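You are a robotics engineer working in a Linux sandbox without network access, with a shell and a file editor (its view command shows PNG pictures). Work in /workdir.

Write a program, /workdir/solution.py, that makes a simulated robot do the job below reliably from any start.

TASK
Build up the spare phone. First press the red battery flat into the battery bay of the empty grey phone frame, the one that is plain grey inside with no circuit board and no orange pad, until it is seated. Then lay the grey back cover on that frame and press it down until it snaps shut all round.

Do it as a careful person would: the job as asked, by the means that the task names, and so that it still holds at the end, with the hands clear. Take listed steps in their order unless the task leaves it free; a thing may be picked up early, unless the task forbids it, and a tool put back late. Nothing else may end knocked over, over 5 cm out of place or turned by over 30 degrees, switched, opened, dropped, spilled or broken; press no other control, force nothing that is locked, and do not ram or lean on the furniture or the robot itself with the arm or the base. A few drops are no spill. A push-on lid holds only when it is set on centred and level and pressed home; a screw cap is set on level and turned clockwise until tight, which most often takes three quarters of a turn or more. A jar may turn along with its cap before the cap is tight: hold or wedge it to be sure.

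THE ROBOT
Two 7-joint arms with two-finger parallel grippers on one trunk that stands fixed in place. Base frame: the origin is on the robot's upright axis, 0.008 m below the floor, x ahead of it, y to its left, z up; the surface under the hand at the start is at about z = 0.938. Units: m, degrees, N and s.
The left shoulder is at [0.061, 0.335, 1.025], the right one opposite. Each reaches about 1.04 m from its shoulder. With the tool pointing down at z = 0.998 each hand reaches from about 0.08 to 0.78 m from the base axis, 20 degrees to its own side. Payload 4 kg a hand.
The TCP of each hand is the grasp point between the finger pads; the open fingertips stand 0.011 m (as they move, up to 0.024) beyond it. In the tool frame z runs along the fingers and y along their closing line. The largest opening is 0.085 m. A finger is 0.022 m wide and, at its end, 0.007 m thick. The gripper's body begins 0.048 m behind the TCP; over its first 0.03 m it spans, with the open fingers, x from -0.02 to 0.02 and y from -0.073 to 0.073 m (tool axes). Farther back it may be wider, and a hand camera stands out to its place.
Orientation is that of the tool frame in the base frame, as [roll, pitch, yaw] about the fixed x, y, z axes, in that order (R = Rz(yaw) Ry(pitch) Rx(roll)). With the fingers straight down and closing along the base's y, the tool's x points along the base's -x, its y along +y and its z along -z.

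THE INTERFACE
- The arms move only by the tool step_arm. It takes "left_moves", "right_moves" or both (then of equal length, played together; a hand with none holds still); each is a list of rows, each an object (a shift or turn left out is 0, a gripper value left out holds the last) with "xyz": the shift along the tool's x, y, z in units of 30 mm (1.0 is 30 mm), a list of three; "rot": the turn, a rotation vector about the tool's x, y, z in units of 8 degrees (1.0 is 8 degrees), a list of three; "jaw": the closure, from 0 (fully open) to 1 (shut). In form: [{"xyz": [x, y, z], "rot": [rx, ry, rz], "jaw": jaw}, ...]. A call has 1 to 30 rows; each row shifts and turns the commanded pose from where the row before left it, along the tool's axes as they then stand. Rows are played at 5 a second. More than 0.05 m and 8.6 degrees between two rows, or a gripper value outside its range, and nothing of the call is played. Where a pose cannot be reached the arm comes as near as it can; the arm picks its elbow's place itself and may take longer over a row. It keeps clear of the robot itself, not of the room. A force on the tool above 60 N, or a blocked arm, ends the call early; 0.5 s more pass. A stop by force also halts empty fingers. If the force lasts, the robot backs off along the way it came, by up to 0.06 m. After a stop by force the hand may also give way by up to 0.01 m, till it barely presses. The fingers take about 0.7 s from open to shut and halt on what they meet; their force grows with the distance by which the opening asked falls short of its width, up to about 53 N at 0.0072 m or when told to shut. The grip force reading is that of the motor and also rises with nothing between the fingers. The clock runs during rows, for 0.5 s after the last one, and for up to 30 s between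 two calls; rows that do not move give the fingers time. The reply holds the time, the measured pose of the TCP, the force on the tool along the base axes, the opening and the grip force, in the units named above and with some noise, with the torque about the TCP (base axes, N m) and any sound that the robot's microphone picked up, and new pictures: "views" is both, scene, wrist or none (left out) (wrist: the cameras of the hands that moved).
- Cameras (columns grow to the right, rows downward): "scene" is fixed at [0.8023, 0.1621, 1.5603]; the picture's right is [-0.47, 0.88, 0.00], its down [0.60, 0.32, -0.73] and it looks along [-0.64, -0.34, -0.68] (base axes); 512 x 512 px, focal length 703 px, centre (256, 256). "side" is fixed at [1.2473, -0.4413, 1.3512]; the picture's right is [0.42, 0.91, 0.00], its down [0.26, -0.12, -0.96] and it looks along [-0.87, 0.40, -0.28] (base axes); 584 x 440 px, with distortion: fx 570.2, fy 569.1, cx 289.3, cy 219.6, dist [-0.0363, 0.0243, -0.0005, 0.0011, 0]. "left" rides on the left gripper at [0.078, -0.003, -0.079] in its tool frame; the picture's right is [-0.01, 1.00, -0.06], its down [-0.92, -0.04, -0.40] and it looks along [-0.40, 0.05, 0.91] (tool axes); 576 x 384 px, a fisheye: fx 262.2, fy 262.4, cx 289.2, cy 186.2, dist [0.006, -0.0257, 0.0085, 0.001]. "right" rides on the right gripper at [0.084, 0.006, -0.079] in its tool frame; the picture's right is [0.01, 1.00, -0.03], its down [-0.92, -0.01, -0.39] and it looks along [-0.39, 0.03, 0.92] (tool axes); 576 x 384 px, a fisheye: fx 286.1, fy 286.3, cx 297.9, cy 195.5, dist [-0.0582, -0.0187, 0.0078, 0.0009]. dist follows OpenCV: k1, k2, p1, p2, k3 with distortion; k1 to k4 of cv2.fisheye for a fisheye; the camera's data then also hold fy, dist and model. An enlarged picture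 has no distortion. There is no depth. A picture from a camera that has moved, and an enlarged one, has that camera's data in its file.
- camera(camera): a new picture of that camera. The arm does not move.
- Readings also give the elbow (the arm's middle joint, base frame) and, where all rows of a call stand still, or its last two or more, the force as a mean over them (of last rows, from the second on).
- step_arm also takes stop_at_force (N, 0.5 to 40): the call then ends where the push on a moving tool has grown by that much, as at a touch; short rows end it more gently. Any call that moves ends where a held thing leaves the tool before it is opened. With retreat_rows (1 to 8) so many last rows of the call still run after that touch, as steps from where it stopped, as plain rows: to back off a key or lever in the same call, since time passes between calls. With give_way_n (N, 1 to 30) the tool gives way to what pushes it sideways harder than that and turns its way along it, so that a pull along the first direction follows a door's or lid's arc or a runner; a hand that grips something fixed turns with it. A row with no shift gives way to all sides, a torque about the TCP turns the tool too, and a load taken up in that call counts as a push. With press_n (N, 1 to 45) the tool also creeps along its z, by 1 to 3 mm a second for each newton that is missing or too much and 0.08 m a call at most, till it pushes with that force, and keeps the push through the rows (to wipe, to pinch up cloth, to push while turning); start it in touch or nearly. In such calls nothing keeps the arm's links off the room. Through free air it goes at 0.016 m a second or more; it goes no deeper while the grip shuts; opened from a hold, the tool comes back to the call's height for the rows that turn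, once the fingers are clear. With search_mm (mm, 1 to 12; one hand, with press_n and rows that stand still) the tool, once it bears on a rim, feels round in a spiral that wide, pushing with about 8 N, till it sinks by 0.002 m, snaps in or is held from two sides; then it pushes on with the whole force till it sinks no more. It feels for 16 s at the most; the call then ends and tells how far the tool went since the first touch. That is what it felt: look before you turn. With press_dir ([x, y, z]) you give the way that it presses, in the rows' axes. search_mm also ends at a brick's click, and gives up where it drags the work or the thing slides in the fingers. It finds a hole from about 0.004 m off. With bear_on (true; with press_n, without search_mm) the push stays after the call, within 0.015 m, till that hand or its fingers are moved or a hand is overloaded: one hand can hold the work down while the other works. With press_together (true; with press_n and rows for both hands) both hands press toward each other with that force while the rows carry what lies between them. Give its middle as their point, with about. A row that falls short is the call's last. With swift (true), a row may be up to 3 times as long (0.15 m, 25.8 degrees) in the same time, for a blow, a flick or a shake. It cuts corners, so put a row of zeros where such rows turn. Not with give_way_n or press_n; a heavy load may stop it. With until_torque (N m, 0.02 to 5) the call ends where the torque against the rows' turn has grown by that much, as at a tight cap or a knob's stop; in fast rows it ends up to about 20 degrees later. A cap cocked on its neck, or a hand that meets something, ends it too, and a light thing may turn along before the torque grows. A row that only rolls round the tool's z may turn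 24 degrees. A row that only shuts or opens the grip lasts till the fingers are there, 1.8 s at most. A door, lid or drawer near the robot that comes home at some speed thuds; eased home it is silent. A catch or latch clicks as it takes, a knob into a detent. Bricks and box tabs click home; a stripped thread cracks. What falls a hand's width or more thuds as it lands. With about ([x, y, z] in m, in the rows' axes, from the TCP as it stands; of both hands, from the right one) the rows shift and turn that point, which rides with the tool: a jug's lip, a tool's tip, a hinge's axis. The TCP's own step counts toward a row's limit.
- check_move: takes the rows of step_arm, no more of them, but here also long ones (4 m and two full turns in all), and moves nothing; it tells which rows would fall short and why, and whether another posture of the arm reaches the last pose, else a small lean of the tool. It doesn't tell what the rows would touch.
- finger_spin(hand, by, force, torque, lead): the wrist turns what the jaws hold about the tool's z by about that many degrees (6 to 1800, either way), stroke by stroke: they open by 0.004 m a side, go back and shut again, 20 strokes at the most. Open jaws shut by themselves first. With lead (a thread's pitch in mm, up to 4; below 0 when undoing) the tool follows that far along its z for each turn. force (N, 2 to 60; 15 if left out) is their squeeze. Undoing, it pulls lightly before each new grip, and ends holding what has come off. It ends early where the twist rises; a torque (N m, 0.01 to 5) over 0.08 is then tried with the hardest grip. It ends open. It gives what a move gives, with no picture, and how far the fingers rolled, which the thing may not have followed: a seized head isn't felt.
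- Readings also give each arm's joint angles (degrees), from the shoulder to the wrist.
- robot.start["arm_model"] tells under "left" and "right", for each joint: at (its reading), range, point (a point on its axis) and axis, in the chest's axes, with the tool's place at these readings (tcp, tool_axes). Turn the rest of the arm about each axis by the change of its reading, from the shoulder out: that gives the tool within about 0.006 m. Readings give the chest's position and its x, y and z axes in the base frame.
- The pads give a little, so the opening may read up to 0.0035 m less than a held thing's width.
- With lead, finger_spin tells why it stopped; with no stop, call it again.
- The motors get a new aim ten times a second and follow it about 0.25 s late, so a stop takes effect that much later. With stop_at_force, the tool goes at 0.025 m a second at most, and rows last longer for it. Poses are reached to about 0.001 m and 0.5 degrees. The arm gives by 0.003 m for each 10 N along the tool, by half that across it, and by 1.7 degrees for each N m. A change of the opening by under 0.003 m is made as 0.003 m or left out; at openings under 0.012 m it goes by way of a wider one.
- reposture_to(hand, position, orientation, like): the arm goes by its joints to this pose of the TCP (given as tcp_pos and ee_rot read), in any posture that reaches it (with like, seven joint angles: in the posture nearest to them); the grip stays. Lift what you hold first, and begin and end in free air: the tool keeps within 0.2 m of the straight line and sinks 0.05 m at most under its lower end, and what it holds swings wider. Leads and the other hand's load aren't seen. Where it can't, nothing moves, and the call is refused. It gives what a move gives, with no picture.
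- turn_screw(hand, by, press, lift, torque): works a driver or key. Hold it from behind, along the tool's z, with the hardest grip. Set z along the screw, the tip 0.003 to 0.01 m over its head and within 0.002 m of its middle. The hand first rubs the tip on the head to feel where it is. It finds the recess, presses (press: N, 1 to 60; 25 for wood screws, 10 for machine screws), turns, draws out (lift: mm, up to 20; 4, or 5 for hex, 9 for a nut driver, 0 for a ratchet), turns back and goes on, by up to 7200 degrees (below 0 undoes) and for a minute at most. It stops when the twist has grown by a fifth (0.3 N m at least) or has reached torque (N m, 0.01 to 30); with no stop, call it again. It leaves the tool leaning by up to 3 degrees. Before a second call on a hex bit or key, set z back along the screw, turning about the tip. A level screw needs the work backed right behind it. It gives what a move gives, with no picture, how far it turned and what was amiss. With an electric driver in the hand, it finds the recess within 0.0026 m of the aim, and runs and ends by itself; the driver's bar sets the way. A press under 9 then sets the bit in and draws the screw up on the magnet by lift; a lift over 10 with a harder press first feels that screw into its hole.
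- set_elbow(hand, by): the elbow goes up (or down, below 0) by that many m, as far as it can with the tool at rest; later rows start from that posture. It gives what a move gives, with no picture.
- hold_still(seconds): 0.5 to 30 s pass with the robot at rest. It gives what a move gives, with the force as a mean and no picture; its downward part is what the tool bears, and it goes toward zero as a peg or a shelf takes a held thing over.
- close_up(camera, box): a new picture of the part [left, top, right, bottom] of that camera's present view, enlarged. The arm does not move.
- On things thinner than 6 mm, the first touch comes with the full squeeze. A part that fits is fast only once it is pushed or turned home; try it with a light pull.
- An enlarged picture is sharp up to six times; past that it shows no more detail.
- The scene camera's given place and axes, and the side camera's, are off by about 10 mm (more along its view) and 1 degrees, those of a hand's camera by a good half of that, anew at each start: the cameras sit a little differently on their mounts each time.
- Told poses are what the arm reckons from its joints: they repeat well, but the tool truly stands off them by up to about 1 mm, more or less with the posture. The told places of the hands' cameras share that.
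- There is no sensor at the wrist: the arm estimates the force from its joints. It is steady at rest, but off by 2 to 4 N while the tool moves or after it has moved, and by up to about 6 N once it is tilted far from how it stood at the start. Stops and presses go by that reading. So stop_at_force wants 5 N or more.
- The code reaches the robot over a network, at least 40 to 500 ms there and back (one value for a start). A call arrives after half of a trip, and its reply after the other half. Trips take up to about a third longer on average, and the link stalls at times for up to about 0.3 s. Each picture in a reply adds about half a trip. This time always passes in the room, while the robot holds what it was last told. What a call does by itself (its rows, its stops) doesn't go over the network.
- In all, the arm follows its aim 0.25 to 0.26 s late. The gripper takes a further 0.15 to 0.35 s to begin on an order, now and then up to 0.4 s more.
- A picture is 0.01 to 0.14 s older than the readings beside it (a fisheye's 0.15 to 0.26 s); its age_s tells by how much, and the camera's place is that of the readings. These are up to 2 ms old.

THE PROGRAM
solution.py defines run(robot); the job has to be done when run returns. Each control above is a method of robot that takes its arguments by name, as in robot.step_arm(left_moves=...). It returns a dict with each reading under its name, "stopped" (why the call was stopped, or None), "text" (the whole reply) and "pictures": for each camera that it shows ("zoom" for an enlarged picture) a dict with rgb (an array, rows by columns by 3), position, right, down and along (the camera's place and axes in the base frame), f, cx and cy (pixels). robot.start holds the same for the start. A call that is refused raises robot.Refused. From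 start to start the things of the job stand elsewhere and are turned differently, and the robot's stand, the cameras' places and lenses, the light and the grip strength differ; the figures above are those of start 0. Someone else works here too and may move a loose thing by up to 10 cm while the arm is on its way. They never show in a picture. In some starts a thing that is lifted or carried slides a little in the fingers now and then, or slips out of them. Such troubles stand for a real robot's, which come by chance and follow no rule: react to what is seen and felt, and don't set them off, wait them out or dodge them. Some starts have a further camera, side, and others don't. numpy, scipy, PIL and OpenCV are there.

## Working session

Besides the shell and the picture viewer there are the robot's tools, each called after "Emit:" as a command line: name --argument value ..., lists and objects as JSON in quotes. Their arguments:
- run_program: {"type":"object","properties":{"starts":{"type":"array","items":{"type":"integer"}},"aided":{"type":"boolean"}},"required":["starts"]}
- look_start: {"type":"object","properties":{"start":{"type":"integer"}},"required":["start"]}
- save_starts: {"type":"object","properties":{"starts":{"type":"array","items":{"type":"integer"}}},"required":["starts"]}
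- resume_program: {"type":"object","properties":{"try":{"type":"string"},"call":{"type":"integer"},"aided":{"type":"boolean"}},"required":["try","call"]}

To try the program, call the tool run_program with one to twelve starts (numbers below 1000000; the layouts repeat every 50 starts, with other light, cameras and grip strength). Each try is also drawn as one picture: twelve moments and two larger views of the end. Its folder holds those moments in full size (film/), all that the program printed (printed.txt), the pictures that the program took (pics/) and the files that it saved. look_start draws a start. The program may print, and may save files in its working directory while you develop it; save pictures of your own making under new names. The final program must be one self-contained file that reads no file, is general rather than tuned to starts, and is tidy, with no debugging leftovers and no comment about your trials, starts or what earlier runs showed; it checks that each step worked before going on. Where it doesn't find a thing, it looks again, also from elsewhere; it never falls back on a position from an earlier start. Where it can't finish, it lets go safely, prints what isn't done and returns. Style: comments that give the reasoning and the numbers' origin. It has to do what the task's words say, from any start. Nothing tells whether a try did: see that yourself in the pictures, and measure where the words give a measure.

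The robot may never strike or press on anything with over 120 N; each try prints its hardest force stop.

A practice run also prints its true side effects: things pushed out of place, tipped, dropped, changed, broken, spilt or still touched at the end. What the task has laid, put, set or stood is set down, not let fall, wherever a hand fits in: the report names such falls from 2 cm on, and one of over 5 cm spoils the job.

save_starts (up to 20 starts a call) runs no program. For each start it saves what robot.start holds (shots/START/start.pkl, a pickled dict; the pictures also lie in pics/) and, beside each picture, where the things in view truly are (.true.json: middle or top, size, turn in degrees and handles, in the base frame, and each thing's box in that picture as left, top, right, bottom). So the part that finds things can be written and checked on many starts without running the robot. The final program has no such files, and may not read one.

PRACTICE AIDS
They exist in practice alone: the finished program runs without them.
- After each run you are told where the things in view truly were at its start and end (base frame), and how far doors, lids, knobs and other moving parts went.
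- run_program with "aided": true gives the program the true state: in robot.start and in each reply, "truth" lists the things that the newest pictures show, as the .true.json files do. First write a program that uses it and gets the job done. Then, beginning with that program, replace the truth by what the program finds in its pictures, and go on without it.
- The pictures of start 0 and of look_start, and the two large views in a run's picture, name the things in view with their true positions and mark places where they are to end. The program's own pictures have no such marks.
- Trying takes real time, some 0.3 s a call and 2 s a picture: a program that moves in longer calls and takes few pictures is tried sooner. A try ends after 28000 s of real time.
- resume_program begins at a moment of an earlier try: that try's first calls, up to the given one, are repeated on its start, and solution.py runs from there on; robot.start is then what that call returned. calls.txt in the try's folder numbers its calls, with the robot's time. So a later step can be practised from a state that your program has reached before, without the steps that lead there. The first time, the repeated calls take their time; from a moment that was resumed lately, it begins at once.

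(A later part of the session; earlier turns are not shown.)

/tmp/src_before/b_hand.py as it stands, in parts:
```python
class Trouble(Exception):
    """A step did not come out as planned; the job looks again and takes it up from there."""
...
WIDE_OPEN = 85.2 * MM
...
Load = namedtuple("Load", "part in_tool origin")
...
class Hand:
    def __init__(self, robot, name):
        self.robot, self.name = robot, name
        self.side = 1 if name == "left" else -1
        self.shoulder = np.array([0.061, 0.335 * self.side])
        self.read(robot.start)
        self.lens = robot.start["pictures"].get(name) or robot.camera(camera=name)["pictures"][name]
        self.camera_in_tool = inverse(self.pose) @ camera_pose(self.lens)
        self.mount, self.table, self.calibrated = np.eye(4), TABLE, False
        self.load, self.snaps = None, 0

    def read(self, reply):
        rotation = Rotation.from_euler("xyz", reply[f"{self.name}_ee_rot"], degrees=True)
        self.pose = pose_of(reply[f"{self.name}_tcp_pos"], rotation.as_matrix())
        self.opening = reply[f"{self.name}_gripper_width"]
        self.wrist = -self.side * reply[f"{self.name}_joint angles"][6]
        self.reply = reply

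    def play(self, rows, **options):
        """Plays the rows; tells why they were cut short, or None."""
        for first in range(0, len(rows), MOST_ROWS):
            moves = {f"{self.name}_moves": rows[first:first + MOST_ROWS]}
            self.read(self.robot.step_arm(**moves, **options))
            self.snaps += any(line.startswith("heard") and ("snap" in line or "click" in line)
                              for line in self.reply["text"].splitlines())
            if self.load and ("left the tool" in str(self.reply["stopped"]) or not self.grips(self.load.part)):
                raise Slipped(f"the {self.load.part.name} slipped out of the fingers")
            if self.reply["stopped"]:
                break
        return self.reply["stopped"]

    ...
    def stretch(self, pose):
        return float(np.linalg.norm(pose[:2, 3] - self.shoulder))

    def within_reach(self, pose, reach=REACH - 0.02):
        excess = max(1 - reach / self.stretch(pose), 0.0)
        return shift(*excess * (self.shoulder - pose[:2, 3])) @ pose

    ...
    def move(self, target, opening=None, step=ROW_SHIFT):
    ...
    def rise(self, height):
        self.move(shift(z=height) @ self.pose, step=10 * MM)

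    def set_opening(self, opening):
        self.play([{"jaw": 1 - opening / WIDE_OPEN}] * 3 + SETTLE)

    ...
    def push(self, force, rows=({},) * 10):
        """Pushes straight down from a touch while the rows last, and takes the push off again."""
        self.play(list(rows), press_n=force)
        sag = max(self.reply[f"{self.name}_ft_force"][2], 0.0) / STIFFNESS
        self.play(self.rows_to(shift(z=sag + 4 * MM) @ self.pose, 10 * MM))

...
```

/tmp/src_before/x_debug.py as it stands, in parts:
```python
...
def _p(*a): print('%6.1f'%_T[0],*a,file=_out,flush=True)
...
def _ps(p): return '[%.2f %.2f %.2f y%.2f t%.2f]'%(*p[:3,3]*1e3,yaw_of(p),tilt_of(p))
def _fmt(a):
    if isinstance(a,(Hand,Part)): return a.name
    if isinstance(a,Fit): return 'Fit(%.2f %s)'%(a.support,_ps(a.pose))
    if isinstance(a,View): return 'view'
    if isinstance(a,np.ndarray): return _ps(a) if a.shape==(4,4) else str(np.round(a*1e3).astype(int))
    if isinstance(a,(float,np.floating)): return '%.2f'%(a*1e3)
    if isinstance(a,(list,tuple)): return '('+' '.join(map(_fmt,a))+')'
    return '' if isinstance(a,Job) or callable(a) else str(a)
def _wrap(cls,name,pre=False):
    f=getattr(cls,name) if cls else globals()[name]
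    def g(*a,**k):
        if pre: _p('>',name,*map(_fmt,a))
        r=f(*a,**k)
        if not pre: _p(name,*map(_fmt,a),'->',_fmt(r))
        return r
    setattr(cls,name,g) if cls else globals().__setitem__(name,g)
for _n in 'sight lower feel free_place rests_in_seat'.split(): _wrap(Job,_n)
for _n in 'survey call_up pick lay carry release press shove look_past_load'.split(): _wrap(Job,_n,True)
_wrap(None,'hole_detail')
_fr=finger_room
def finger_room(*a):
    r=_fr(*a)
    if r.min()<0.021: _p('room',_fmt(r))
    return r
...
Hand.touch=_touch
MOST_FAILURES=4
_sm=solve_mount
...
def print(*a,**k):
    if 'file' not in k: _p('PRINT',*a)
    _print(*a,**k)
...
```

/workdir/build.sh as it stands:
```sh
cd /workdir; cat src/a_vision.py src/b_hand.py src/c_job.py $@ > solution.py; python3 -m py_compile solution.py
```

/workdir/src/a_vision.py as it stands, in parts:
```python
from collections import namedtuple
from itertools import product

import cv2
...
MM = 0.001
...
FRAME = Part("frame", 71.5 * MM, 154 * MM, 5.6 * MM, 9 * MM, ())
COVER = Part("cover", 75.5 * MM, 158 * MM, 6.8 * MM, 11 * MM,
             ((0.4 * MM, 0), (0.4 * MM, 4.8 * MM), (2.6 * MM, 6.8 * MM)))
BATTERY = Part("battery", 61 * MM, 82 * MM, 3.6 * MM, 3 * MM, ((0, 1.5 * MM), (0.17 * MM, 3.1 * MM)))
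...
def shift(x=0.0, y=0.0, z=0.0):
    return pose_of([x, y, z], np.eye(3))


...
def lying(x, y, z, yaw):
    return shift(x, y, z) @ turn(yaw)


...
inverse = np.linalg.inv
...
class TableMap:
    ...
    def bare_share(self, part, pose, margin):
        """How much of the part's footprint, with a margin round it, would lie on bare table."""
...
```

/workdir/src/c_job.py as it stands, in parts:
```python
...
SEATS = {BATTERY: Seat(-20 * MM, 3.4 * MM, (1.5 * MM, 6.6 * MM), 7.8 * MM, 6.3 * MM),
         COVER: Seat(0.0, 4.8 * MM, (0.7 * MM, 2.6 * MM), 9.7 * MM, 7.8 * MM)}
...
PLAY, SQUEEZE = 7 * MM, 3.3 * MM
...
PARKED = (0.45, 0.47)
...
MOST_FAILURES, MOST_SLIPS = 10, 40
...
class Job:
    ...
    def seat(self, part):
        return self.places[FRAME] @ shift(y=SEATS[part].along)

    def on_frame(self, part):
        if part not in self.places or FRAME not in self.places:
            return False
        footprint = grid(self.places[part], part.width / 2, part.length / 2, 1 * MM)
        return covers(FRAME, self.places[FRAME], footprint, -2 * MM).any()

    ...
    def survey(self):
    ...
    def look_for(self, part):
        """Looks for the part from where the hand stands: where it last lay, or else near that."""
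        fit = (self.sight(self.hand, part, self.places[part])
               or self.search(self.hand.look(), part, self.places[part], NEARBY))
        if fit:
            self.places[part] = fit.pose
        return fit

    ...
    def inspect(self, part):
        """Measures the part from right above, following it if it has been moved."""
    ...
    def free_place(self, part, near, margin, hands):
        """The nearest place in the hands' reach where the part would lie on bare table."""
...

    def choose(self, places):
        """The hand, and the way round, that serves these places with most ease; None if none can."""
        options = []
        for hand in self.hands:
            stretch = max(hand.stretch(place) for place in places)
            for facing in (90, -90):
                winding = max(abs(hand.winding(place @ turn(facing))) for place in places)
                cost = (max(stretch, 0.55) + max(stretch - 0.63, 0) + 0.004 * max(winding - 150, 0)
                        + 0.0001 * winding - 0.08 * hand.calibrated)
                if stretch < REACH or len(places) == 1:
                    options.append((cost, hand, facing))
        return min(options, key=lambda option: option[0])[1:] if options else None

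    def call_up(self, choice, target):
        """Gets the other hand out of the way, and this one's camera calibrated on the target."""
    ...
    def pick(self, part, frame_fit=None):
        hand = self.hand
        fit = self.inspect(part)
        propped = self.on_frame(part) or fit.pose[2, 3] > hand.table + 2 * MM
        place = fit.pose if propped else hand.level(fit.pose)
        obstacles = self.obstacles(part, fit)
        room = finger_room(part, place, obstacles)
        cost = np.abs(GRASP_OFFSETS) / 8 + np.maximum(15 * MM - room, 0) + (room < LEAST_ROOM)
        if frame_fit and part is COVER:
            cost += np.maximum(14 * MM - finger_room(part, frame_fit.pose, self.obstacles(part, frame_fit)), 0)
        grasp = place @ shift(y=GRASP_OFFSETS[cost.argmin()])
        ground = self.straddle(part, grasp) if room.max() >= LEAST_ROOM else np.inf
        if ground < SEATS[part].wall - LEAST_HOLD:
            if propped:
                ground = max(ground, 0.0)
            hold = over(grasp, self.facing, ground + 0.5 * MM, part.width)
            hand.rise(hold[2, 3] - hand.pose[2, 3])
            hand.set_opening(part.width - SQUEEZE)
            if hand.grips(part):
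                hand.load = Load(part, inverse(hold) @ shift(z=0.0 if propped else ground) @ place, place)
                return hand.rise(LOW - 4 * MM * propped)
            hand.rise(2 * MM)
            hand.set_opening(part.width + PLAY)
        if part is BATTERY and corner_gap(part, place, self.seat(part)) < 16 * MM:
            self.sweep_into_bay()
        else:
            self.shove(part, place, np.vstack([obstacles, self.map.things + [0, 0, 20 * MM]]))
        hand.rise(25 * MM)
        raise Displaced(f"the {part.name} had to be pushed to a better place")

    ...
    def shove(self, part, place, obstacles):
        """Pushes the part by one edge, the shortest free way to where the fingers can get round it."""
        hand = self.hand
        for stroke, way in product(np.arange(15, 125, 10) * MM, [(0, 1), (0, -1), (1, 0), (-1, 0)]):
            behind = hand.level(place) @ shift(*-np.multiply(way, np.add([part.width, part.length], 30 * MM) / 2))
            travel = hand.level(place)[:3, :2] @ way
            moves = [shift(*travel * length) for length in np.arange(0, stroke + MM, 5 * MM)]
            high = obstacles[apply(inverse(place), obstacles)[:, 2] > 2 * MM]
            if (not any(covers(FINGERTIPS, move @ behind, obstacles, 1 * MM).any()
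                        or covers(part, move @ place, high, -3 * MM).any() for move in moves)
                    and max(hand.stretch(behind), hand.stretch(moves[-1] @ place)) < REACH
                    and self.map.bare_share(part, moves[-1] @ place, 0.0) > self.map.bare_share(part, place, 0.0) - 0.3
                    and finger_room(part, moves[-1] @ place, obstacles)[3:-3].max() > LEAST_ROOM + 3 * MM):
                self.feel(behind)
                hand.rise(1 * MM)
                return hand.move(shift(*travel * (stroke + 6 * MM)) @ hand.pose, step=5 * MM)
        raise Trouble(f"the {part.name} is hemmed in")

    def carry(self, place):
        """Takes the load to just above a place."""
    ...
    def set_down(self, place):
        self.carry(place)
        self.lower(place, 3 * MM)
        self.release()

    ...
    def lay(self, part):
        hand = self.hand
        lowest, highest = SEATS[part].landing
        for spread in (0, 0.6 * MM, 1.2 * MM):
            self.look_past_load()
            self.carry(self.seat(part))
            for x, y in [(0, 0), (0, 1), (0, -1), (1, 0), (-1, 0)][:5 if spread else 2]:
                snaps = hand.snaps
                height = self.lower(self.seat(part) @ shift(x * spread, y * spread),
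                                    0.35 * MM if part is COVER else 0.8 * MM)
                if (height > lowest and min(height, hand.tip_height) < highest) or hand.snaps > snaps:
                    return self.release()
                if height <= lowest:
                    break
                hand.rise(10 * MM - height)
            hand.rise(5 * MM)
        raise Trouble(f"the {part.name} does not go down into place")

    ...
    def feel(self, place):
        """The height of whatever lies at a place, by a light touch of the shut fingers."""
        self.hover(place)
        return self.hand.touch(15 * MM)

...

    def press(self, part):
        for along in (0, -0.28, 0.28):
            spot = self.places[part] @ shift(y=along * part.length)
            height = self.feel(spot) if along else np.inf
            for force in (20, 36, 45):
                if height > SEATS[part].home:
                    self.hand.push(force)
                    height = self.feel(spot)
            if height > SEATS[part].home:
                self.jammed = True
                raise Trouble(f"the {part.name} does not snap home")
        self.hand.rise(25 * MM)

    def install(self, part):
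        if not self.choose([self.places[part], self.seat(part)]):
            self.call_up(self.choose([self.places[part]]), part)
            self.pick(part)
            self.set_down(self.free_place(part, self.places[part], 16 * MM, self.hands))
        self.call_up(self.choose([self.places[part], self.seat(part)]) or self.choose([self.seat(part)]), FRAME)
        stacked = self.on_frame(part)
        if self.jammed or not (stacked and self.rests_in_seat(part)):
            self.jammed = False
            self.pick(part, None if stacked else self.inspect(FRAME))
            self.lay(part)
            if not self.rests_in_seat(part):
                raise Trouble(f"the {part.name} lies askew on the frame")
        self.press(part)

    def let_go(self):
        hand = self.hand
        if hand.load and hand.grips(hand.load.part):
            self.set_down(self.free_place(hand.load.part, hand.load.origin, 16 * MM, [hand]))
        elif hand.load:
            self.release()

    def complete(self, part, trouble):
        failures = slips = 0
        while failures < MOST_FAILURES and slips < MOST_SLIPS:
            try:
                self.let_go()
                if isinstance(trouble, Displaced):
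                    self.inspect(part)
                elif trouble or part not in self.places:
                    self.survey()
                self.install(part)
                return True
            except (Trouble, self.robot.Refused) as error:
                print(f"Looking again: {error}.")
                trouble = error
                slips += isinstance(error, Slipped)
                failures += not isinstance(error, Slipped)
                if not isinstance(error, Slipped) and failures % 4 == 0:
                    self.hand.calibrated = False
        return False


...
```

```bash
cd /workdir && cat > ed.py <<'E'
def sub(path, old, new):
    s=open(path).read(); assert s.count(old)==1,(s.count(old),old); open(path,'w').write(s.replace(old,new))
def between(path, a, b, new):
    s=open(path).read(); i=s.index(a); j=s.index(b,i) if b else len(s); open(path,'w').write(s[:i]+new+s[j:])
V='src/a_vision.py'; J='src/c_job.py'; H='src/b_hand.py'; D='src/x_debug.py'
E
python3 - <<'E'
exec(open('ed.py').read())
between(J,'    def press(self, part):','    def install','''    def press(self, part):
        hand, home = self.hand, SEATS[part].home
        for along in (0, -0.28, 0.28):
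            spot = self.places[part] @ shift(y=along * part.length)
            height = self.feel(spot) if along else np.inf
            for force in (20, 36, 45):
                if height > home or not hand.snaps:
                    hand.push(force)
                    height = self.feel(spot)
            if not 4.4 * MM < height < home + 0.4 * MM * bool(hand.snaps):
                self.jammed = True
                raise Trouble(f"the {part.name} does not snap home")
        hand.rise(25 * MM)
        if part is COVER and not hand.snaps:
            hand.move(shift(z=0.12) @ hand.within_reach(hand.pose, 0.55), WIDE_OPEN)
            if self.look_for(FRAME):
                raise Trouble("the cover lies beside the frame")

''')
between(J,'    def complete(self',None,'''    def complete(self, part):
        trouble, failures, slips = None, 0, 0
        while failures < MOST_FAILURES and slips < MOST_SLIPS:
            try:
                self.let_go()
                if isinstance(trouble, Displaced):
                    self.inspect(part)
                elif trouble or part not in self.places:
                    self.survey()
                self.install(part)
                return True
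            except (Trouble, self.robot.Refused) as error:
                print(f"Looking again: {error}.")
                trouble = error
                if isinstance(error, Slipped):
                    slips += 1
                    continue
                failures += 1
                if failures % 4 == 0 and not self.on_frame(part):
                    self.hand.calibrated = False
        return False

    def withdraw(self):
        """Sets down whatever is still held and takes both hands clear."""
        for step in (self.let_go, *(partial(hand.stand_by, *PARKED) for hand in self.hands)):
            try:
                step()
            except (Trouble, self.robot.Refused) as error:
                print(f"While taking the hands clear: {error}.")


def run(robot):
    job = Job(robot)
    while job.to_do and job.complete(job.to_do[0]):
        print(f"The {job.to_do.pop(0).name} is pressed home.")
    for part in job.to_do:
        print(f"Not done: the {part.name} is not pressed home.")
    job.withdraw()
''')
sub(V,'from itertools import product\n','from functools import partial\nfrom itertools import product\n')
sub(J,'''                hand.load = Load(part, inverse(hold) @ shift(z=0.0 if propped else ground) @ place, place)
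''','''                hand.load = Load(part, inverse(hold) @ shift(z=0.0 if propped else ground) @ place, place)
                hand.snapped = False
''')
sub(J,'''                snaps = hand.snaps
''','')
sub(J,'hand.snaps > snaps','hand.snapped')
s=open(J).read().replace('bool(hand.snaps)','hand.snapped').replace('hand.snaps','hand.snapped'); open(J,'w').write(s)
sub(H,'self.load, self.snaps = None, 0','self.load, self.snapped = None, False')
between(H,'            self.snaps += any','            if self.load and','''            self.snapped |= any(line.startswith("heard") and ("snap" in line or "click" in line)
                                for line in self.reply["text"].splitlines())
''')
sub(D,"shove look_past_load'","sweep_into_bay look_past_load'")
sub(D,"_wrap(None,'hole_detail')","""_wrap(None,'hole_detail')
_sh=Job.shove
def _shove(s,part,place,o):
    _p('> shove',part.name,_ps(place),'rel',_ps(inverse(s.places[FRAME])@place)); _sh(s,part,place,o); _p('   shoved to',_ps(inverse(place)@s.hand.pose))
Job.shove=_shove""")
sub(D,"if r.min()<0.021: _p('room',_fmt(r))","if r.min()<0.021 and __import__('sys')._getframe(1).f_code.co_name=='pick': _p('room',_fmt(r))")
E
cat > src/e_drop.py <<'E'

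_lay0=Job.lay
_rng=np.random.default_rng(__import__('os').getpid()+int(__import__('time').time()))
def _some(n,far): return [(_rng.uniform(-far,far),_rng.normal(0,12),_rng.normal(0,5)) for _ in range(n)]
_sg=lambda: _rng.choice([-1,1])
_DROPS={BATTERY:[(_sg()*_rng.uniform(68,75),_rng.normal(10,12),_rng.normal(0,3))]+_some(3,65)+[(_sg()*_rng.uniform(3,12),_rng.normal(0,3),_rng.normal(0,2))],
        COVER:[(_sg()*_rng.uniform(76,83),_rng.normal(0,12),_rng.normal(0,2))]+_some(3,70)+[(_rng.normal(0,6),_rng.normal(0,8),_rng.normal(0,2)) for _ in range(2)]}
def _lay(self,part):
    hand=self.hand
    if _DROPS[part]:
        x,y,a=_DROPS[part].pop(0)
        _p('DROP %s %.1f %.1f %.1f'%(part.name,x,y,a))
        spot=self.seat(part)@lying(x*MM,y*MM,0,a)
        if abs(x)>40 and (self.map.bare_share(part,self.seat(part)@shift(np.sign(x)*.08),0)<0.6 or hand.stretch(spot)>0.66): spot=self.seat(part)@lying(-x*MM,y*MM,0,a)
        self.carry(spot)
        hand.set_opening(part.width+PLAY)
    return _lay0(self,part)
Job.lay=_lay
E
sed -i 's/^MOST_FAILURES=4/MOST_FAILURES=7/' src/x_debug.py; sh build.sh src/e_drop.py src/x_debug.py
```

```text
(no output)
```

Emit:
run_program --starts '[5,6]'

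```text
start 5: the program ran to its end; ended at 1000 s after 815 calls; force stops 0; side effects: none; picture: runs/021_start5/film.png
truly, at the start (base frame, m): spare phone frame middle [0.511, -0.071, 0.929], turned 68.0 degrees; grey back cover middle [0.508, -0.239, 0.93], turned -176.0 degrees; red phone battery middle [0.534, 0.083, 0.928], turned 91.0 degrees; battery bracket middle [0.686, -0.191, 0.933], turned to 0.0 degrees (shut 0.0, open 95.0); black phone under repair middle [0.707, -0.184, 0.93], turned 168.0 degrees; green phone battery middle [0.711, -0.164, 0.93], turned 168.0 degrees; black back cover middle [0.675, -0.409, 0.93], turned -168.0 degrees; customer phone middle [0.675, -0.409, 0.929], turned -168.0 degrees; steel scrap dish middle [0.714, 0.001, 0.936], turned 75.0 degrees; corroded green board middle [0.724, 0.196, 0.928], turned 169.0 degrees; alcohol dispenser dish middle [0.599, -0.587, 1.012], slid to -0.0 (shut 0.0, open 0.005)
truly, at the end (base frame, m): spare phone frame middle [0.511, -0.071, 0.929], turned 68.0 degrees; alcohol dispenser dish middle [0.599, -0.587, 1.012], slid to -0.0 (shut 0.0, open 0.005); alcohol dispenser middle [0.599, -0.587, 0.965], turned 141.0 degrees; black back cover middle [0.675, -0.409, 0.93], turned -168.0 degrees; customer phone middle [0.675, -0.409, 0.929], turned -168.0 degrees; grey back cover middle [0.508, -0.239, 0.93], turned -176.0 degrees; phone middle frame middle [0.807, -0.411, 0.939], turned 177.0 degrees
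truly, parts that move: battery bracket turns from 0 (shut) to 95 (open) degrees: 0 at the start, 0 to 0 on the way, 0 at the end; alcohol dispenser dish slides from 0 (shut) to 5 (open) mm: -0 at the start, -0 to -0 on the way, -0 at the end; cleaner start button slides from 0 (shut) to 3 (open) mm: -0 at the start, -0 to -0 on the way, -0 at the end; hot plate dial turns from 0 (shut) to 90 (open) degrees: 0 at the start, 0 to 0 on the way, 0 at the end; bracket screw turns from 0 (shut) to 720 (open) degrees: 0 at the start, 0 to 0 on the way, 0 at the end; cleaner lid turns from 0 (shut) to 100 (open) degrees: -0 at the start, -0 to -0 on the way, -0 at the end
Looking again: the battery slipped out of the fingers.
Looking again: the battery had to be pushed to a better place.
Looking again: the battery slipped out of the fingers.
Looking again: the frame was not seen from enough sides to check the camera.
Looking again: the frame was not seen from enough sides to check the camera.
Looking again: the frame was not seen from enough sides to check the camera.
Looking again: the frame was not seen from enough sides to check the camera.
Looking again: the frame was not seen from enough sides to check the camera.
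Looking again: the frame was not seen from enough sides to check the camera.
Not done: the battery is not pressed home.
Not done: the cover is not pressed home.

start 6: the program ran to its end; ended at 626 s after 346 calls; force stops 0; side effects: none; picture: runs/021_start6/film.png
truly, at the start (base frame, m): spare phone frame middle [0.527, -0.063, 0.928], turned -96.0 degrees; red phone battery middle [0.521, 0.106, 0.927], turned 99.0 degrees; scrap shield can middle [0.679, 0.071, 0.934], turned -155.0 degrees; scrap shield can middle [0.69, 0.087, 0.934], turned 85.0 degrees; steel scrap dish middle [0.689, 0.076, 0.935], turned 85.0 degrees; scrap shield can middle [0.698, 0.069, 0.934], turned -35.0 degrees; grey back cover middle [0.522, -0.213, 0.929], turned 168.0 degrees; corroded green board middle [0.714, 0.228, 0.927], turned 167.0 degrees; cleaner start button middle [0.794, 0.19, 0.999], slid to -0.0 (shut 0.0, open 0.003); battery bracket middle [0.676, -0.119, 0.932], turned to 0.0 degrees (shut 0.0, open 95.0); hot plate dial middle [0.793, 0.017, 0.983], turned to 0.0 degrees (shut 0.0, open 90.0); green phone battery middle [0.712, -0.11, 0.929], turned 136.0 degrees; black phone under repair middle [0.698, -0.125, 0.929], turned 136.0 degrees
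truly, at the end (base frame, m): spare phone frame middle [0.58, -0.045, 0.928], turned -97.0 degrees; alcohol dispenser dish middle [0.642, -0.538, 1.011], slid to -0.0 (shut 0.0, open 0.005); alcohol dispenser middle [0.642, -0.538, 0.964], turned 94.0 degrees; black back cover middle [0.686, -0.378, 0.929], turned 162.0 degrees; customer phone middle [0.686, -0.378, 0.928], turned 162.0 degrees
truly, parts that move: cleaner start button slides from 0 (shut) to 3 (open) mm: -0 at the start, -0 to -0 on the way, -0 at the end; battery bracket turns from 0 (shut) to 95 (open) degrees: 0 at the start, 0 to 0 on the way, 0 at the end; hot plate dial turns from 0 (shut) to 90 (open) degrees: 0 at the start, 0 to 0 on the way, 0 at the end; phone power key slides from 0 (shut) to 1 (open) mm: -0 at the start, -0 to -0 on the way, -0 at the end; alcohol dispenser dish slides from 0 (shut) to 5 (open) mm: -0 at the start, -0 to -0 on the way, -0 at the end; bracket screw turns from 0 (shut) to 720 (open) degrees: 0 at the start, 0 to 0 on the way, 0 at the end
Looking again: the battery slipped out of the fingers.
Looking again: the battery had to be pushed to a better place.
Looking again: the battery slipped out of the fingers.
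Looking again: the battery slipped out of the fingers.
Looking again: the battery slipped out of the fingers.
Looking again: the battery slipped out of the fingers.
The battery is pressed home.
Looking again: the cover slipped out of the fingers.
Looking again: the cover slipped out of the fingers.
Looking again: the cover slipped out of the fingers.
Looking again: the cover slipped out of the fingers.
Looking again: the cover slipped out of the fingers.
Looking again: the cover slipped out of the fingers.
The cover is pressed home.
```

```bash
cd /workdir && grep -v -E "aim err|^ *[0-9.]* +#" runs/021_start5/dbg.txt | cut -c1-190 | head -90
```

```text
   0.0 > survey 
   6.5 sight  left frame [509.00 -67.20 938.00 y69.00 t0.00] -> Fit(1.00 [514.38 -73.41 928.70 y68.30 t0.48])
   6.5 sight  left battery [531.50 80.30 938.00 y90.00 t0.00] -> Fit(0.93 [536.74 80.14 928.26 y91.23 t0.51])
   6.5 sight  right cover [496.00 -240.80 938.00 y3.00 t0.00] -> Fit(0.97 [498.64 -239.67 935.86 y-176.03 t0.40])
   6.5 hole_detail view [498.64 -239.67 935.86 y-176.03 t0.40] -> 46.09
   6.5 > call_up  (left -90) frame
  16.7 sight  left frame [514.38 -73.41 928.70 y68.30 t0.48] -> Fit(1.00 [513.18 -72.33 927.02 y68.25 t0.52])
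  20.6 sight  left frame [513.18 -72.33 927.02 y68.25 t0.52] -> Fit(1.00 [512.58 -68.79 926.38 y68.27 t0.45])
  24.6 sight  left frame [512.58 -68.79 926.38 y68.27 t0.45] -> Fit(1.00 [509.22 -68.40 926.43 y68.27 t0.40])
  28.6 sight  left frame [509.22 -68.40 926.43 y68.27 t0.40] -> Fit(1.00 [508.38 -72.35 927.09 y68.28 t0.35])
  28.6 free_place  fingertips [471.38 -165.25 927.44 y68.28 t0.35] 22.00 (left) -> [431.38 -133.25 927.09 y68.28 t0.00]
  39.6 touch -0.39
  41.8 free_place  fingertips [545.38 20.56 926.74 y68.28 t0.35] 22.00 (left) -> [545.38 4.56 927.09 y68.28 t0.00]
  51.3 touch -0.49
  54.9 mount [ 1.48 -1.32 -0.61] [0.05 0.21 0.42] ([510.67 -70.60 926.60 y67.99 t0.00] 0.04)
  59.2 sight  left frame [510.67 -70.60 926.60 y67.99 t0.00] -> Fit(1.00 [510.67 -70.61 926.61 y67.98 t0.11])
  59.2 > pick  battery Fit(1.00 [510.67 -70.61 926.61 y67.98 t0.11])
  62.0 sight  left battery [536.74 80.14 928.26 y91.23 t0.51] -> Fit(1.00 [534.39 82.32 926.66 y91.02 t0.24])
  70.7 touch 0.23
  76.0 > lay  battery
  76.0 DROP battery 68.9 19.1 -3.0
  76.0 > carry  [537.37 -7.11 926.71 y64.97 t0.11]
  80.0 PRINT Looking again: the battery slipped out of the fingers.
  80.0 > release 
  85.3 sight  left battery [537.40 -6.93 939.87 y65.20 t0.22] -> Fit(1.00 [537.25 -6.86 926.92 y66.19 t0.18])
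  85.3 > call_up  (left -90) frame
  87.7 sight  left frame [510.67 -70.61 926.61 y67.98 t0.11] -> Fit(1.00 [510.74 -70.70 926.53 y67.99 t0.10])
  87.7 > pick  battery Fit(1.00 [510.74 -70.70 926.53 y67.99 t0.10])
  90.0 sight  left battery [537.25 -6.86 926.92 y66.19 t0.18] -> Fit(1.00 [537.16 -7.00 926.88 y66.18 t0.20])
  90.0 room [1 1 1 1 2 2 2 2 2 2 2 2 2 2 2 3 3 3 3 3 3]
  90.0 > shove battery [537.16 -7.00 926.60 y66.18 t0.00] rel [68.96 -0.62 -0.04 y-1.81 t0.10]
 100.7 feel  [485.93 15.61 926.60 y66.18 t0.00] -> 0.00
 106.8    shoved to [0.05 -25.60 24.60 y-90.18 t0.10]
 108.7 PRINT Looking again: the battery had to be pushed to a better place.
 110.3    not recognised: log 12
 110.3 sight  left battery [537.16 -7.00 926.88 y66.18 t0.20] -> None
 110.3 sight  left battery [607.16 -39.50 926.60 y63.00 t0.00] -> Fit(1.00 [608.59 -38.13 927.05 y66.08 t1.13])
 113.8 sight  left battery [608.59 -38.13 927.05 y66.08 t1.13] -> Fit(1.00 [608.77 -38.16 926.83 y65.99 t0.23])
 113.8 > call_up  (left -90) frame
 116.3 sight  left frame [510.74 -70.70 926.53 y67.99 t0.10] -> Fit(1.00 [510.72 -70.67 926.45 y67.96 t0.11])
 116.3 > pick  battery Fit(1.00 [510.72 -70.67 926.45 y67.96 t0.11])
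 118.9 sight  left battery [608.77 -38.16 926.83 y65.99 t0.23] -> Fit(1.00 [608.54 -38.14 926.78 y66.01 t0.22])
 118.9 room [22 22 22 22 22 22  0  0  0  0  0  0  0  0  0  0  1  1  1  1  1]
 127.8 touch 0.33
 133.1 > lay  battery
 133.1 DROP battery -13.5 -26.4 -1.8
 133.1 > carry  [548.68 -100.64 926.38 y66.16 t0.11]
 136.9 PRINT Looking again: the battery slipped out of the fingers.
 136.9 > release 
 142.4 sight  left battery [548.81 -100.66 940.64 y66.20 t0.10] -> Fit(1.00 [549.21 -100.82 932.34 y66.21 t0.28])
 142.4 > call_up  (right -90) frame
 153.0    not recognised: log 18
 153.0 sight  right frame [510.72 -70.67 926.45 y67.96 t0.11] -> None
 153.0    not recognised: log 19
 153.0 sight  right frame [500.72 -65.67 938.00 y69.00 t0.00] -> None
 153.0    not recognised: log 20
 153.0 sight  right frame [438.22 -40.67 938.00 y66.00 t0.00] -> None
 153.0    not recognised: log 21
 153.0 sight  right frame [533.22 -190.67 931.09 y96.00 t0.00] -> None
 153.0    not recognised: log 22
 153.0 sight  right frame [545.72 -83.17 951.81 y66.00 t0.00] -> None
 153.0    not recognised: log 23
 153.0 sight  right frame [520.72 -118.17 938.00 y156.00 t0.00] -> None
 153.0    not recognised: log 24
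 153.0 sight  right frame [535.72 -170.67 951.81 y96.00 t0.00] -> None
 163.0    not recognised: log 25
 163.0 sight  right frame [510.72 -70.67 926.45 y67.96 t0.11] -> None
 163.0    not recognised: log 26
 163.0 sight  right frame [510.72 -58.17 938.00 y69.00 t0.00] -> None
 163.0    not recognised: log 27
 163.0 sight  right frame [535.72 -90.67 920.95 y63.00 t0.00] -> None
 163.0    not recognised: log 28
 163.0 sight  right frame [523.22 -108.17 955.05 y156.00 t0.00] -> None
 163.0    not recognised: log 29
 163.0 sight  right frame [520.72 -128.17 938.00 y156.00 t0.00] -> None
 163.0    not recognised: log 30
 163.0 sight  right frame [583.22 -110.67 920.95 y66.00 t0.00] -> None
 163.0    not recognised: log 31
 163.0 sight  right frame [438.22 -35.67 955.05 y81.00 t0.00] -> None
 173.3    not recognised: log 32
 173.3 sight  right frame [510.72 -70.67 926.45 y67.96 t0.11] -> None
 173.3    not recognised: log 33
 173.3 sight  right frame [530.72 -70.67 950.95 y63.00 t0.00] -> None
 173.3    not recognised: log 34
 173.3 sight  right frame [593.22 -118.17 931.52 y66.00 t0.00] -> None
 173.3    not recognised: log 35
 173.3 sight  right frame [575.72 -88.17 957.43 y66.00 t0.00] -> None
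 173.3    not recognised: log 36
 173.3 sight  right frame [530.72 -93.17 925.05 y66.00 t0.00] -> None
 173.3    not recognised: log 37
```

```bash
cd /workdir && grep -v -E "aim err|^ *[0-9.]* +#|> (carry|call_up|release)" runs/021_start6/dbg.txt | cut -c1-170 | sed -n '14,150p'
```

```text
  52.5 mount [ 2.43  1.66 -8.6 ] [ 0.69 -0.26  0.45] ([526.56 -63.45 925.60 y-95.95 t0.00] 0.08)
  55.7    not recognised: log 7
  55.7 sight  left frame [526.56 -63.45 925.60 y-95.95 t0.00] -> None
  55.7 sight  left frame [581.56 -45.95 931.15 y84.00 t0.00] -> Fit(1.00 [579.92 -44.55 925.29 y-96.90 t0.13])
  58.9 sight  left frame [579.92 -44.55 925.29 y-96.90 t0.13] -> Fit(1.00 [579.72 -44.37 925.70 y-96.91 t0.02])
  58.9 > pick  battery Fit(1.00 [579.72 -44.37 925.70 y-96.91 t0.02])
  64.8 sight  left battery [528.64 104.42 918.90 y99.58 t0.55] -> Fit(1.00 [521.15 105.41 925.48 y99.20 t0.32])
  73.3 touch 0.10
  78.4 > lay  battery
  78.4 DROP battery 70.1 3.6 3.0
  86.1 PRINT Looking again: the battery slipped out of the fingers.
  91.2 sight  left battery [571.59 27.40 939.47 y-94.20 t0.30] -> Fit(1.00 [571.96 27.10 925.71 y-94.56 t0.31])
  93.5 sight  left frame [579.72 -44.37 925.70 y-96.91 t0.02] -> Fit(1.00 [579.91 -44.56 925.39 y-96.95 t0.08])
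  93.5 > pick  battery Fit(1.00 [579.91 -44.56 925.39 y-96.95 t0.08])
  95.7 sight  left battery [571.96 27.10 925.71 y-94.56 t0.31] -> Fit(1.00 [571.86 26.90 925.76 y-94.55 t0.30])
  95.7 room [2 2 2 2 2 2 2 3 3 3 3 3 3 3 3 4 4 4 4 4 4]
  95.7 > shove battery [571.86 26.90 925.60 y-94.55 t0.00] rel [-69.97 -16.64 0.21 y2.40 t0.08]
 106.7 feel  [627.68 22.46 925.60 y-94.55 t0.00] -> -0.20
 111.9    shoved to [-0.01 -4.97 24.70 y89.95 t0.36]
 113.7 PRINT Looking again: the battery had to be pushed to a better place.
 115.1    not recognised: log 14
 115.1 sight  left battery [571.86 26.90 925.76 y-94.55 t0.30] -> None
 115.1 sight  left battery [514.36 31.90 925.60 y87.00 t0.00] -> Fit(1.00 [515.25 31.29 925.68 y-94.64 t0.34])
 118.1 sight  left battery [515.25 31.29 925.68 y-94.64 t0.34] -> Fit(1.00 [515.01 31.49 925.56 y-94.64 t0.26])
 120.7 sight  left frame [579.91 -44.56 925.39 y-96.95 t0.08] -> Fit(1.00 [580.02 -44.52 925.66 y-96.93 t0.03])
 120.7 > pick  battery Fit(1.00 [580.02 -44.52 925.66 y-96.93 t0.03])
 123.1 sight  left battery [515.01 31.49 925.56 y-94.64 t0.26] -> Fit(1.00 [515.07 31.20 925.67 y-94.67 t0.23])
 123.1 room [22 22 22 22 11  1  1  1  1  1  1  1  1  1  1  1  1  1  1  1  2]
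 131.2 touch 0.10
 136.5 > lay  battery
 136.5 DROP battery 7.2 -6.8 8.9
 140.6 PRINT Looking again: the battery slipped out of the fingers.
 145.7 sight  left battery [551.93 -48.58 939.39 y-88.20 t0.22] -> Fit(1.00 [551.74 -49.10 931.41 y-87.04 t0.49])
 147.6 sight  left battery [551.74 -49.10 931.41 y-87.04 t0.49] -> Fit(1.00 [551.70 -49.09 931.36 y-87.05 t0.45])
 147.6 sight  left frame [580.02 -44.52 925.66 y-96.93 t0.03] -> Fit(0.75 [579.79 -44.69 925.52 y-96.93 t0.11])
 147.6 rests_in_seat  battery -> False
 147.6 > pick  battery None
 150.0 sight  left battery [551.70 -49.09 931.36 y-87.05 t0.45] -> Fit(1.00 [551.83 -48.81 931.19 y-87.06 t0.45])
 158.2 touch 5.40
 163.3 > lay  battery
 163.3 DROP battery -32.0 5.4 0.5
 167.1 PRINT Looking again: the battery slipped out of the fingers.
 172.2 sight  left battery [569.53 -10.57 939.57 y-96.30 t0.22] -> Fit(1.00 [569.84 -10.62 931.32 y-96.29 t1.29])
 174.1 sight  left battery [569.84 -10.62 931.32 y-96.29 t1.29] -> Fit(0.98 [569.82 -10.98 931.16 y-96.30 t1.33])
 174.1 sight  left frame [579.79 -44.69 925.52 y-96.93 t0.11] -> Fit(0.78 [579.99 -44.76 925.65 y-96.98 t0.34])
 174.1 rests_in_seat  battery -> False
 174.1 > pick  battery None
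 176.6 sight  left battery [569.82 -10.98 931.16 y-96.30 t1.33] -> Fit(0.99 [569.60 -10.88 931.21 y-96.27 t1.30])
 185.5 touch 2.70
 190.9 > lay  battery
 190.9 DROP battery 43.5 18.0 11.0
 194.7 PRINT Looking again: the battery slipped out of the fingers.
 199.8 sight  left battery [583.53 -1.52 939.67 y-86.00 t0.36] -> Fit(0.94 [582.76 -1.37 930.17 y-85.64 t6.72])
 202.0 sight  left battery [582.76 -1.37 930.17 y-85.64 t6.72] -> Fit(1.00 [582.89 -1.27 930.37 y-85.61 t7.06])
 202.0 sight  left frame [579.99 -44.76 925.65 y-96.98 t0.34] -> Fit(0.62 [580.07 -44.31 925.62 y-97.13 t0.07])
 202.0 rests_in_seat  battery -> False
 202.0 > pick  battery None
 204.8 sight  left battery [582.89 -1.27 930.37 y-85.61 t7.06] -> Fit(1.00 [582.91 -1.26 930.39 y-85.61 t7.05])
 213.1 touch 4.80
 218.2 > lay  battery
 218.2 DROP battery -10.8 -0.7 2.4
 222.3 PRINT Looking again: the battery slipped out of the fingers.
 227.4 sight  left battery [560.42 -31.03 939.16 y-94.60 t0.30] -> Fit(0.99 [561.04 -31.32 929.66 y-94.67 t3.07])
 229.6 sight  left battery [561.04 -31.32 929.66 y-94.67 t3.07] -> Fit(0.99 [560.98 -31.31 929.42 y-94.66 t3.07])
 229.6 sight  left frame [580.07 -44.31 925.62 y-97.13 t0.07] -> Fit(0.70 [579.87 -44.41 925.23 y-97.12 t0.00])
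 229.6 rests_in_seat  battery -> False
 229.6 > pick  battery None
 232.2 sight  left battery [560.98 -31.31 929.42 y-94.66 t3.07] -> Fit(0.98 [561.00 -31.30 929.43 y-94.68 t3.10])
 232.2 room [11 11 12 12 12 12 12 12 12 12 13 13 13 13 13 13 13 13 14 14  1]
 240.8 touch 4.10
 247.5 > lay  battery
 247.5 > look_past_load 
 249.2 check_load change [-0.27 -0.06  0.02] [ 0.39 -0.71 -0.41]
 249.2 sight  left frame [579.87 -44.41 925.23 y-97.12 t0.00] -> Fit(1.00 [579.79 -44.74 925.51 y-97.10 t0.03])
 256.4       landed 0.13 0.01 5.52 yaw -0.22
 256.4 lower  [559.94 -42.27 925.50 y-97.10 t0.03] 0.80 -> 5.52
 262.0 sight  left battery [559.94 -42.39 931.12 y-97.31 t0.28] -> Fit(0.94 [559.68 -42.84 929.56 y-94.62 t1.00])
 262.0 sight  left frame [579.79 -44.74 925.51 y-97.10 t0.03] -> Fit(1.00 [579.25 -45.37 925.66 y-96.99 t0.04])
 272.6 feel  [559.68 -42.84 929.56 y-94.62 t1.00] -> 5.60
 272.6 rests_in_seat  battery -> True
 272.6 > press  battery
 283.1 feel  [559.68 -42.84 929.56 y-94.62 t1.00] -> 5.60
 289.3 feel  [536.80 -40.99 929.87 y-94.62 t1.00] -> 5.60
 295.9 feel  [582.57 -44.69 929.26 y-94.62 t1.00] -> 5.70
 297.6 PRINT The battery is pressed home.
 307.6 sight  right frame [579.25 -45.37 925.66 y-96.99 t0.04] -> Fit(1.00 [582.80 -49.95 924.93 y-96.54 t0.23])
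 311.8 sight  right frame [582.80 -49.95 924.93 y-96.54 t0.23] -> Fit(1.00 [574.95 -47.97 924.46 y-96.49 t0.19])
 316.1 sight  right frame [574.95 -47.97 924.46 y-96.49 t0.19] -> Fit(1.00 [575.71 -41.64 924.34 y-96.53 t0.05])
 320.4 sight  right frame [575.71 -41.64 924.34 y-96.53 t0.05] -> Fit(1.00 [582.87 -40.53 924.38 y-96.52 t0.21])
 320.4 free_place  fingertips [594.22 58.83 924.10 y-96.52 t0.21] 22.00 (right) -> [578.22 42.83 924.38 y-96.52 t0.00]
 330.1 touch 1.22
 332.3 free_place  fingertips [571.52 -139.88 924.65 y-96.52 t0.21] 22.00 (right) -> [603.52 -219.88 924.38 y-96.52 t0.00]
 342.1 touch 1.12
 344.4 mount [ 3.18 -2.99 -3.28] [ 0.17 -0.19  0.46] ([579.37 -45.28 925.50 y-97.00 t0.00] 0.12)
 348.6 sight  right frame [579.37 -45.28 925.50 y-97.00 t0.00] -> Fit(1.00 [579.53 -45.00 925.58 y-97.05 t0.14])
 348.6 > pick  cover Fit(1.00 [579.53 -45.00 925.58 y-97.05 t0.14])
 352.7 sight  right cover [525.72 -216.59 924.61 y168.94 t0.23] -> Fit(1.00 [521.61 -212.36 925.68 y168.33 t0.21])
 361.0 touch 0.29
 366.2 > lay  cover
 366.2 DROP cover 81.6 -3.6 3.8
 373.7 PRINT Looking again: the cover slipped out of the fingers.
 379.0 sight  right cover [565.97 -124.95 951.81 y-93.30 t0.22] -> Fit(1.00 [566.74 -127.70 928.71 y-93.17 t2.21])
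 381.9 sight  right frame [579.53 -45.00 925.58 y-97.05 t0.14] -> Fit(1.00 [579.46 -45.33 925.52 y-97.05 t0.13])
 381.9 > pick  cover Fit(1.00 [579.46 -45.33 925.52 y-97.05 t0.13])
 384.1 sight  right cover [566.74 -127.70 928.71 y-93.17 t2.21] -> Fit(1.00 [566.53 -127.70 928.43 y-93.20 t2.23])
 384.1 room [11 11 10 10 10 10 10 10 10 10 10 10 10 10 17 22 22 22 22 22 22]
 384.1 room [9 9 9 9 9 9 9 9 9 9 9 9 9 9 9 9 9 9 9 9 9]
 392.7 touch 4.29
 399.1 > lay  cover
 399.1 DROP cover -39.7 3.7 -3.7
 404.9 PRINT Looking again: the cover slipped out of the fingers.
 410.7 sight  right cover [588.47 -6.61 952.90 y-100.90 t0.00] -> Fit(0.95 [588.14 -8.12 929.31 y-101.53 t3.04])
 413.4 sight  right cover [588.14 -8.12 929.31 y-101.53 t3.04] -> Fit(0.92 [588.09 -8.27 929.22 y-101.53 t3.01])
 413.4 rests_in_seat  cover -> False
 413.4 > pick  cover None
 415.3 sight  right cover [588.09 -8.27 929.22 y-101.53 t3.01] -> Fit(0.94 [587.68 -8.14 929.13 y-101.53 t2.79])
 423.4 touch 3.79
 428.6 > lay  cover
 428.6 DROP cover -57.7 -2.8 3.1
 432.7 PRINT Looking again: the cover slipped out of the fingers.
 437.8 sight  right cover [583.73 11.98 940.15 y-94.00 t0.22] -> Fit(0.93 [584.05 11.74 928.30 y-94.70 t2.78])
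 439.8 sight  right cover [584.05 11.74 928.30 y-94.70 t2.78] -> Fit(0.92 [584.03 11.43 928.48 y-94.68 t2.99])
 439.8 rests_in_seat  cover -> False
 439.8 > pick  cover None
 441.7 sight  right cover [584.03 11.43 928.48 y-94.68 t2.99] -> Fit(0.93 [584.06 11.41 928.47 y-94.67 t2.87])
 449.7 touch 3.89
 454.9 > lay  cover
 454.9 DROP cover -13.4 4.2 -10.0
 458.6 PRINT Looking again: the cover slipped out of the fingers.
 463.8 sight  right cover [585.28 -32.85 940.09 y-106.80 t0.14] -> Fit(0.91 [584.50 -33.38 930.25 y-107.00 t3.36])
 466.4 sight  right cover [584.50 -33.38 930.25 y-107.00 t3.36] -> Fit(0.94 [584.76 -33.50 930.26 y-107.00 t2.96])
 466.4 rests_in_seat  cover -> False
 466.4 > pick  cover None
 468.4 sight  right cover [584.76 -33.50 930.26 y-107.00 t2.96] -> Fit(0.93 [584.55 -33.39 930.15 y-106.97 t2.90])
 476.9 touch 3.49
 482.0 > lay  cover
 482.0 DROP cover -4.4 3.2 -0.3
```

```bash
cd /workdir && cat > tr.sh <<'E'
# usage: tr.sh run from to
grep -v -E "aim err|> (carry|call_up|release|lay|look_past)|not recognised" runs/$1/dbg.txt | grep -v -E "^ *[0-9.]+ +#.*\[\]$" | awk -v a=${2:-0} -v b=${3:-99999} '$1>=a && $1<=b' | sed -E 's/sight +(left|right) ([a-z]+) \[[^]]*\]/see \1 \2/' | cut -c1-170
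E
sh tr.sh 021_start6 482; sh tr.sh 021_start6 255 290 | grep heard
python3 - <<'E'
exec(open('ed.py').read())
between(J,'    def choose(self, places):','            stretch = max','''    def choose(self, *places):
        """The hand, and the way round, that serves these places with most ease; None if none can."""
        options = []
        bound = self.hand.calibrated and self.on_frame(self.to_do[0])
        for hand in [self.hand] if bound else self.hands:
''')
between(J,'        if not self.choose([self.places[part], self.seat(part)]):','        stacked = self','''        if not self.choose(self.places[part], self.seat(part)):
            self.call_up(self.choose(self.places[part]), part)
            self.pick(part)
            self.set_down(self.free_place(part, self.places[part], 16 * MM, self.hands))
        self.call_up(self.choose(self.places[part], self.seat(part)) or self.choose(self.seat(part)), FRAME)
''')
sub(J,'''                hand.rise(1 * MM)
                return hand.move(shift(*travel''','''                hand.rise(1 * MM)
                self.places[part] = moves[-1] @ place
                return hand.move(shift(*travel''')
E
sh build.sh src/e_drop.py src/x_debug.py
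```

```text
 482.0 DROP cover -4.4 3.2 -0.3
 485.6 PRINT Looking again: the cover slipped out of the fingers.
 490.8 see right cover -> Fit(0.99 [584.53 -41.98 931.69 y-97.51 t3.18])
 492.8 see right cover -> Fit(0.99 [584.12 -41.96 931.73 y-97.54 t1.92])
 492.8 rests_in_seat  cover -> False
 492.8 > pick  cover None
 494.7 see right cover -> Fit(0.99 [584.03 -42.09 931.64 y-97.55 t1.90])
 503.7 touch 1.19
 508.9 DROP cover 7.9 5.7 -0.6
 512.5 PRINT Looking again: the cover slipped out of the fingers.
 517.6 see right cover -> Fit(0.91 [584.98 -55.37 930.65 y-97.31 t2.58])
 520.1 see right cover -> Fit(0.92 [584.97 -55.22 930.46 y-97.31 t2.18])
 520.1 rests_in_seat  cover -> False
 520.1 > pick  cover None
 521.9 see right cover -> Fit(0.92 [585.00 -55.33 930.61 y-97.30 t2.20])
 530.5 touch 3.99
 539.1 check_load change [-0.87  0.8   0.08] [-0.03  0.12 -0.18]
 539.1 see right frame -> Fit(1.00 [579.48 -45.09 925.59 y-97.02 t0.15])
 553.1       landed -0.29 0.25 3.60 yaw -0.16
 553.1 lower  [579.48 -45.09 925.59 y-97.02 t0.15] 0.35 -> 3.60
 560.0       landed -0.28 0.30 3.49 yaw -0.16
 560.0 lower  [579.48 -45.09 925.59 y-97.02 t0.15] 0.35 -> 3.49
 566.1 check_load change [-0.    0.03  0.05] [0.4  0.05 0.  ]
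 566.1 see right frame -> Fit(1.00 [579.31 -45.15 925.54 y-97.01 t0.18])
 580.6       landed -0.56 0.39 1.14 yaw 0.13
 580.6 lower  [579.31 -45.15 925.54 y-97.01 t0.18] 0.35 -> 1.14
 586.3 see right cover -> Fit(1.00 [578.55 -45.36 926.82 y-96.99 t0.19])
 595.5    #332 step_arm  [0.5778, -0.0454, 0.9568] [-0.2, -4.2, -0.7] 0.0 [36.9, 42.9, 17.5, 60.5, -11.7, 78.3, -28.3] ['heard: snap']
 595.5 feel  [578.55 -45.36 926.82 y-96.99 t0.19] -> 7.50
 595.5 rests_in_seat  cover -> True
 595.5 > press  cover
 605.5 feel  [578.55 -45.36 926.82 y-96.99 t0.19] -> 7.40
 611.6 feel  [534.63 -39.97 926.69 y-96.99 t0.19] -> 7.30
 618.0 feel  [622.46 -50.74 926.96 y-96.99 t0.19] -> 7.50
 619.8 PRINT The cover is pressed home.
 626.0 cpu 17.86310517
 272.6    #156 step_arm  [0.559, -0.0425, 0.955] [1.3, 0.8, -2.1] 0.0 [39.3, 47.7, 6.7, 50.3, -4.9, 82.3, -29.5] ['heard: snap']
```

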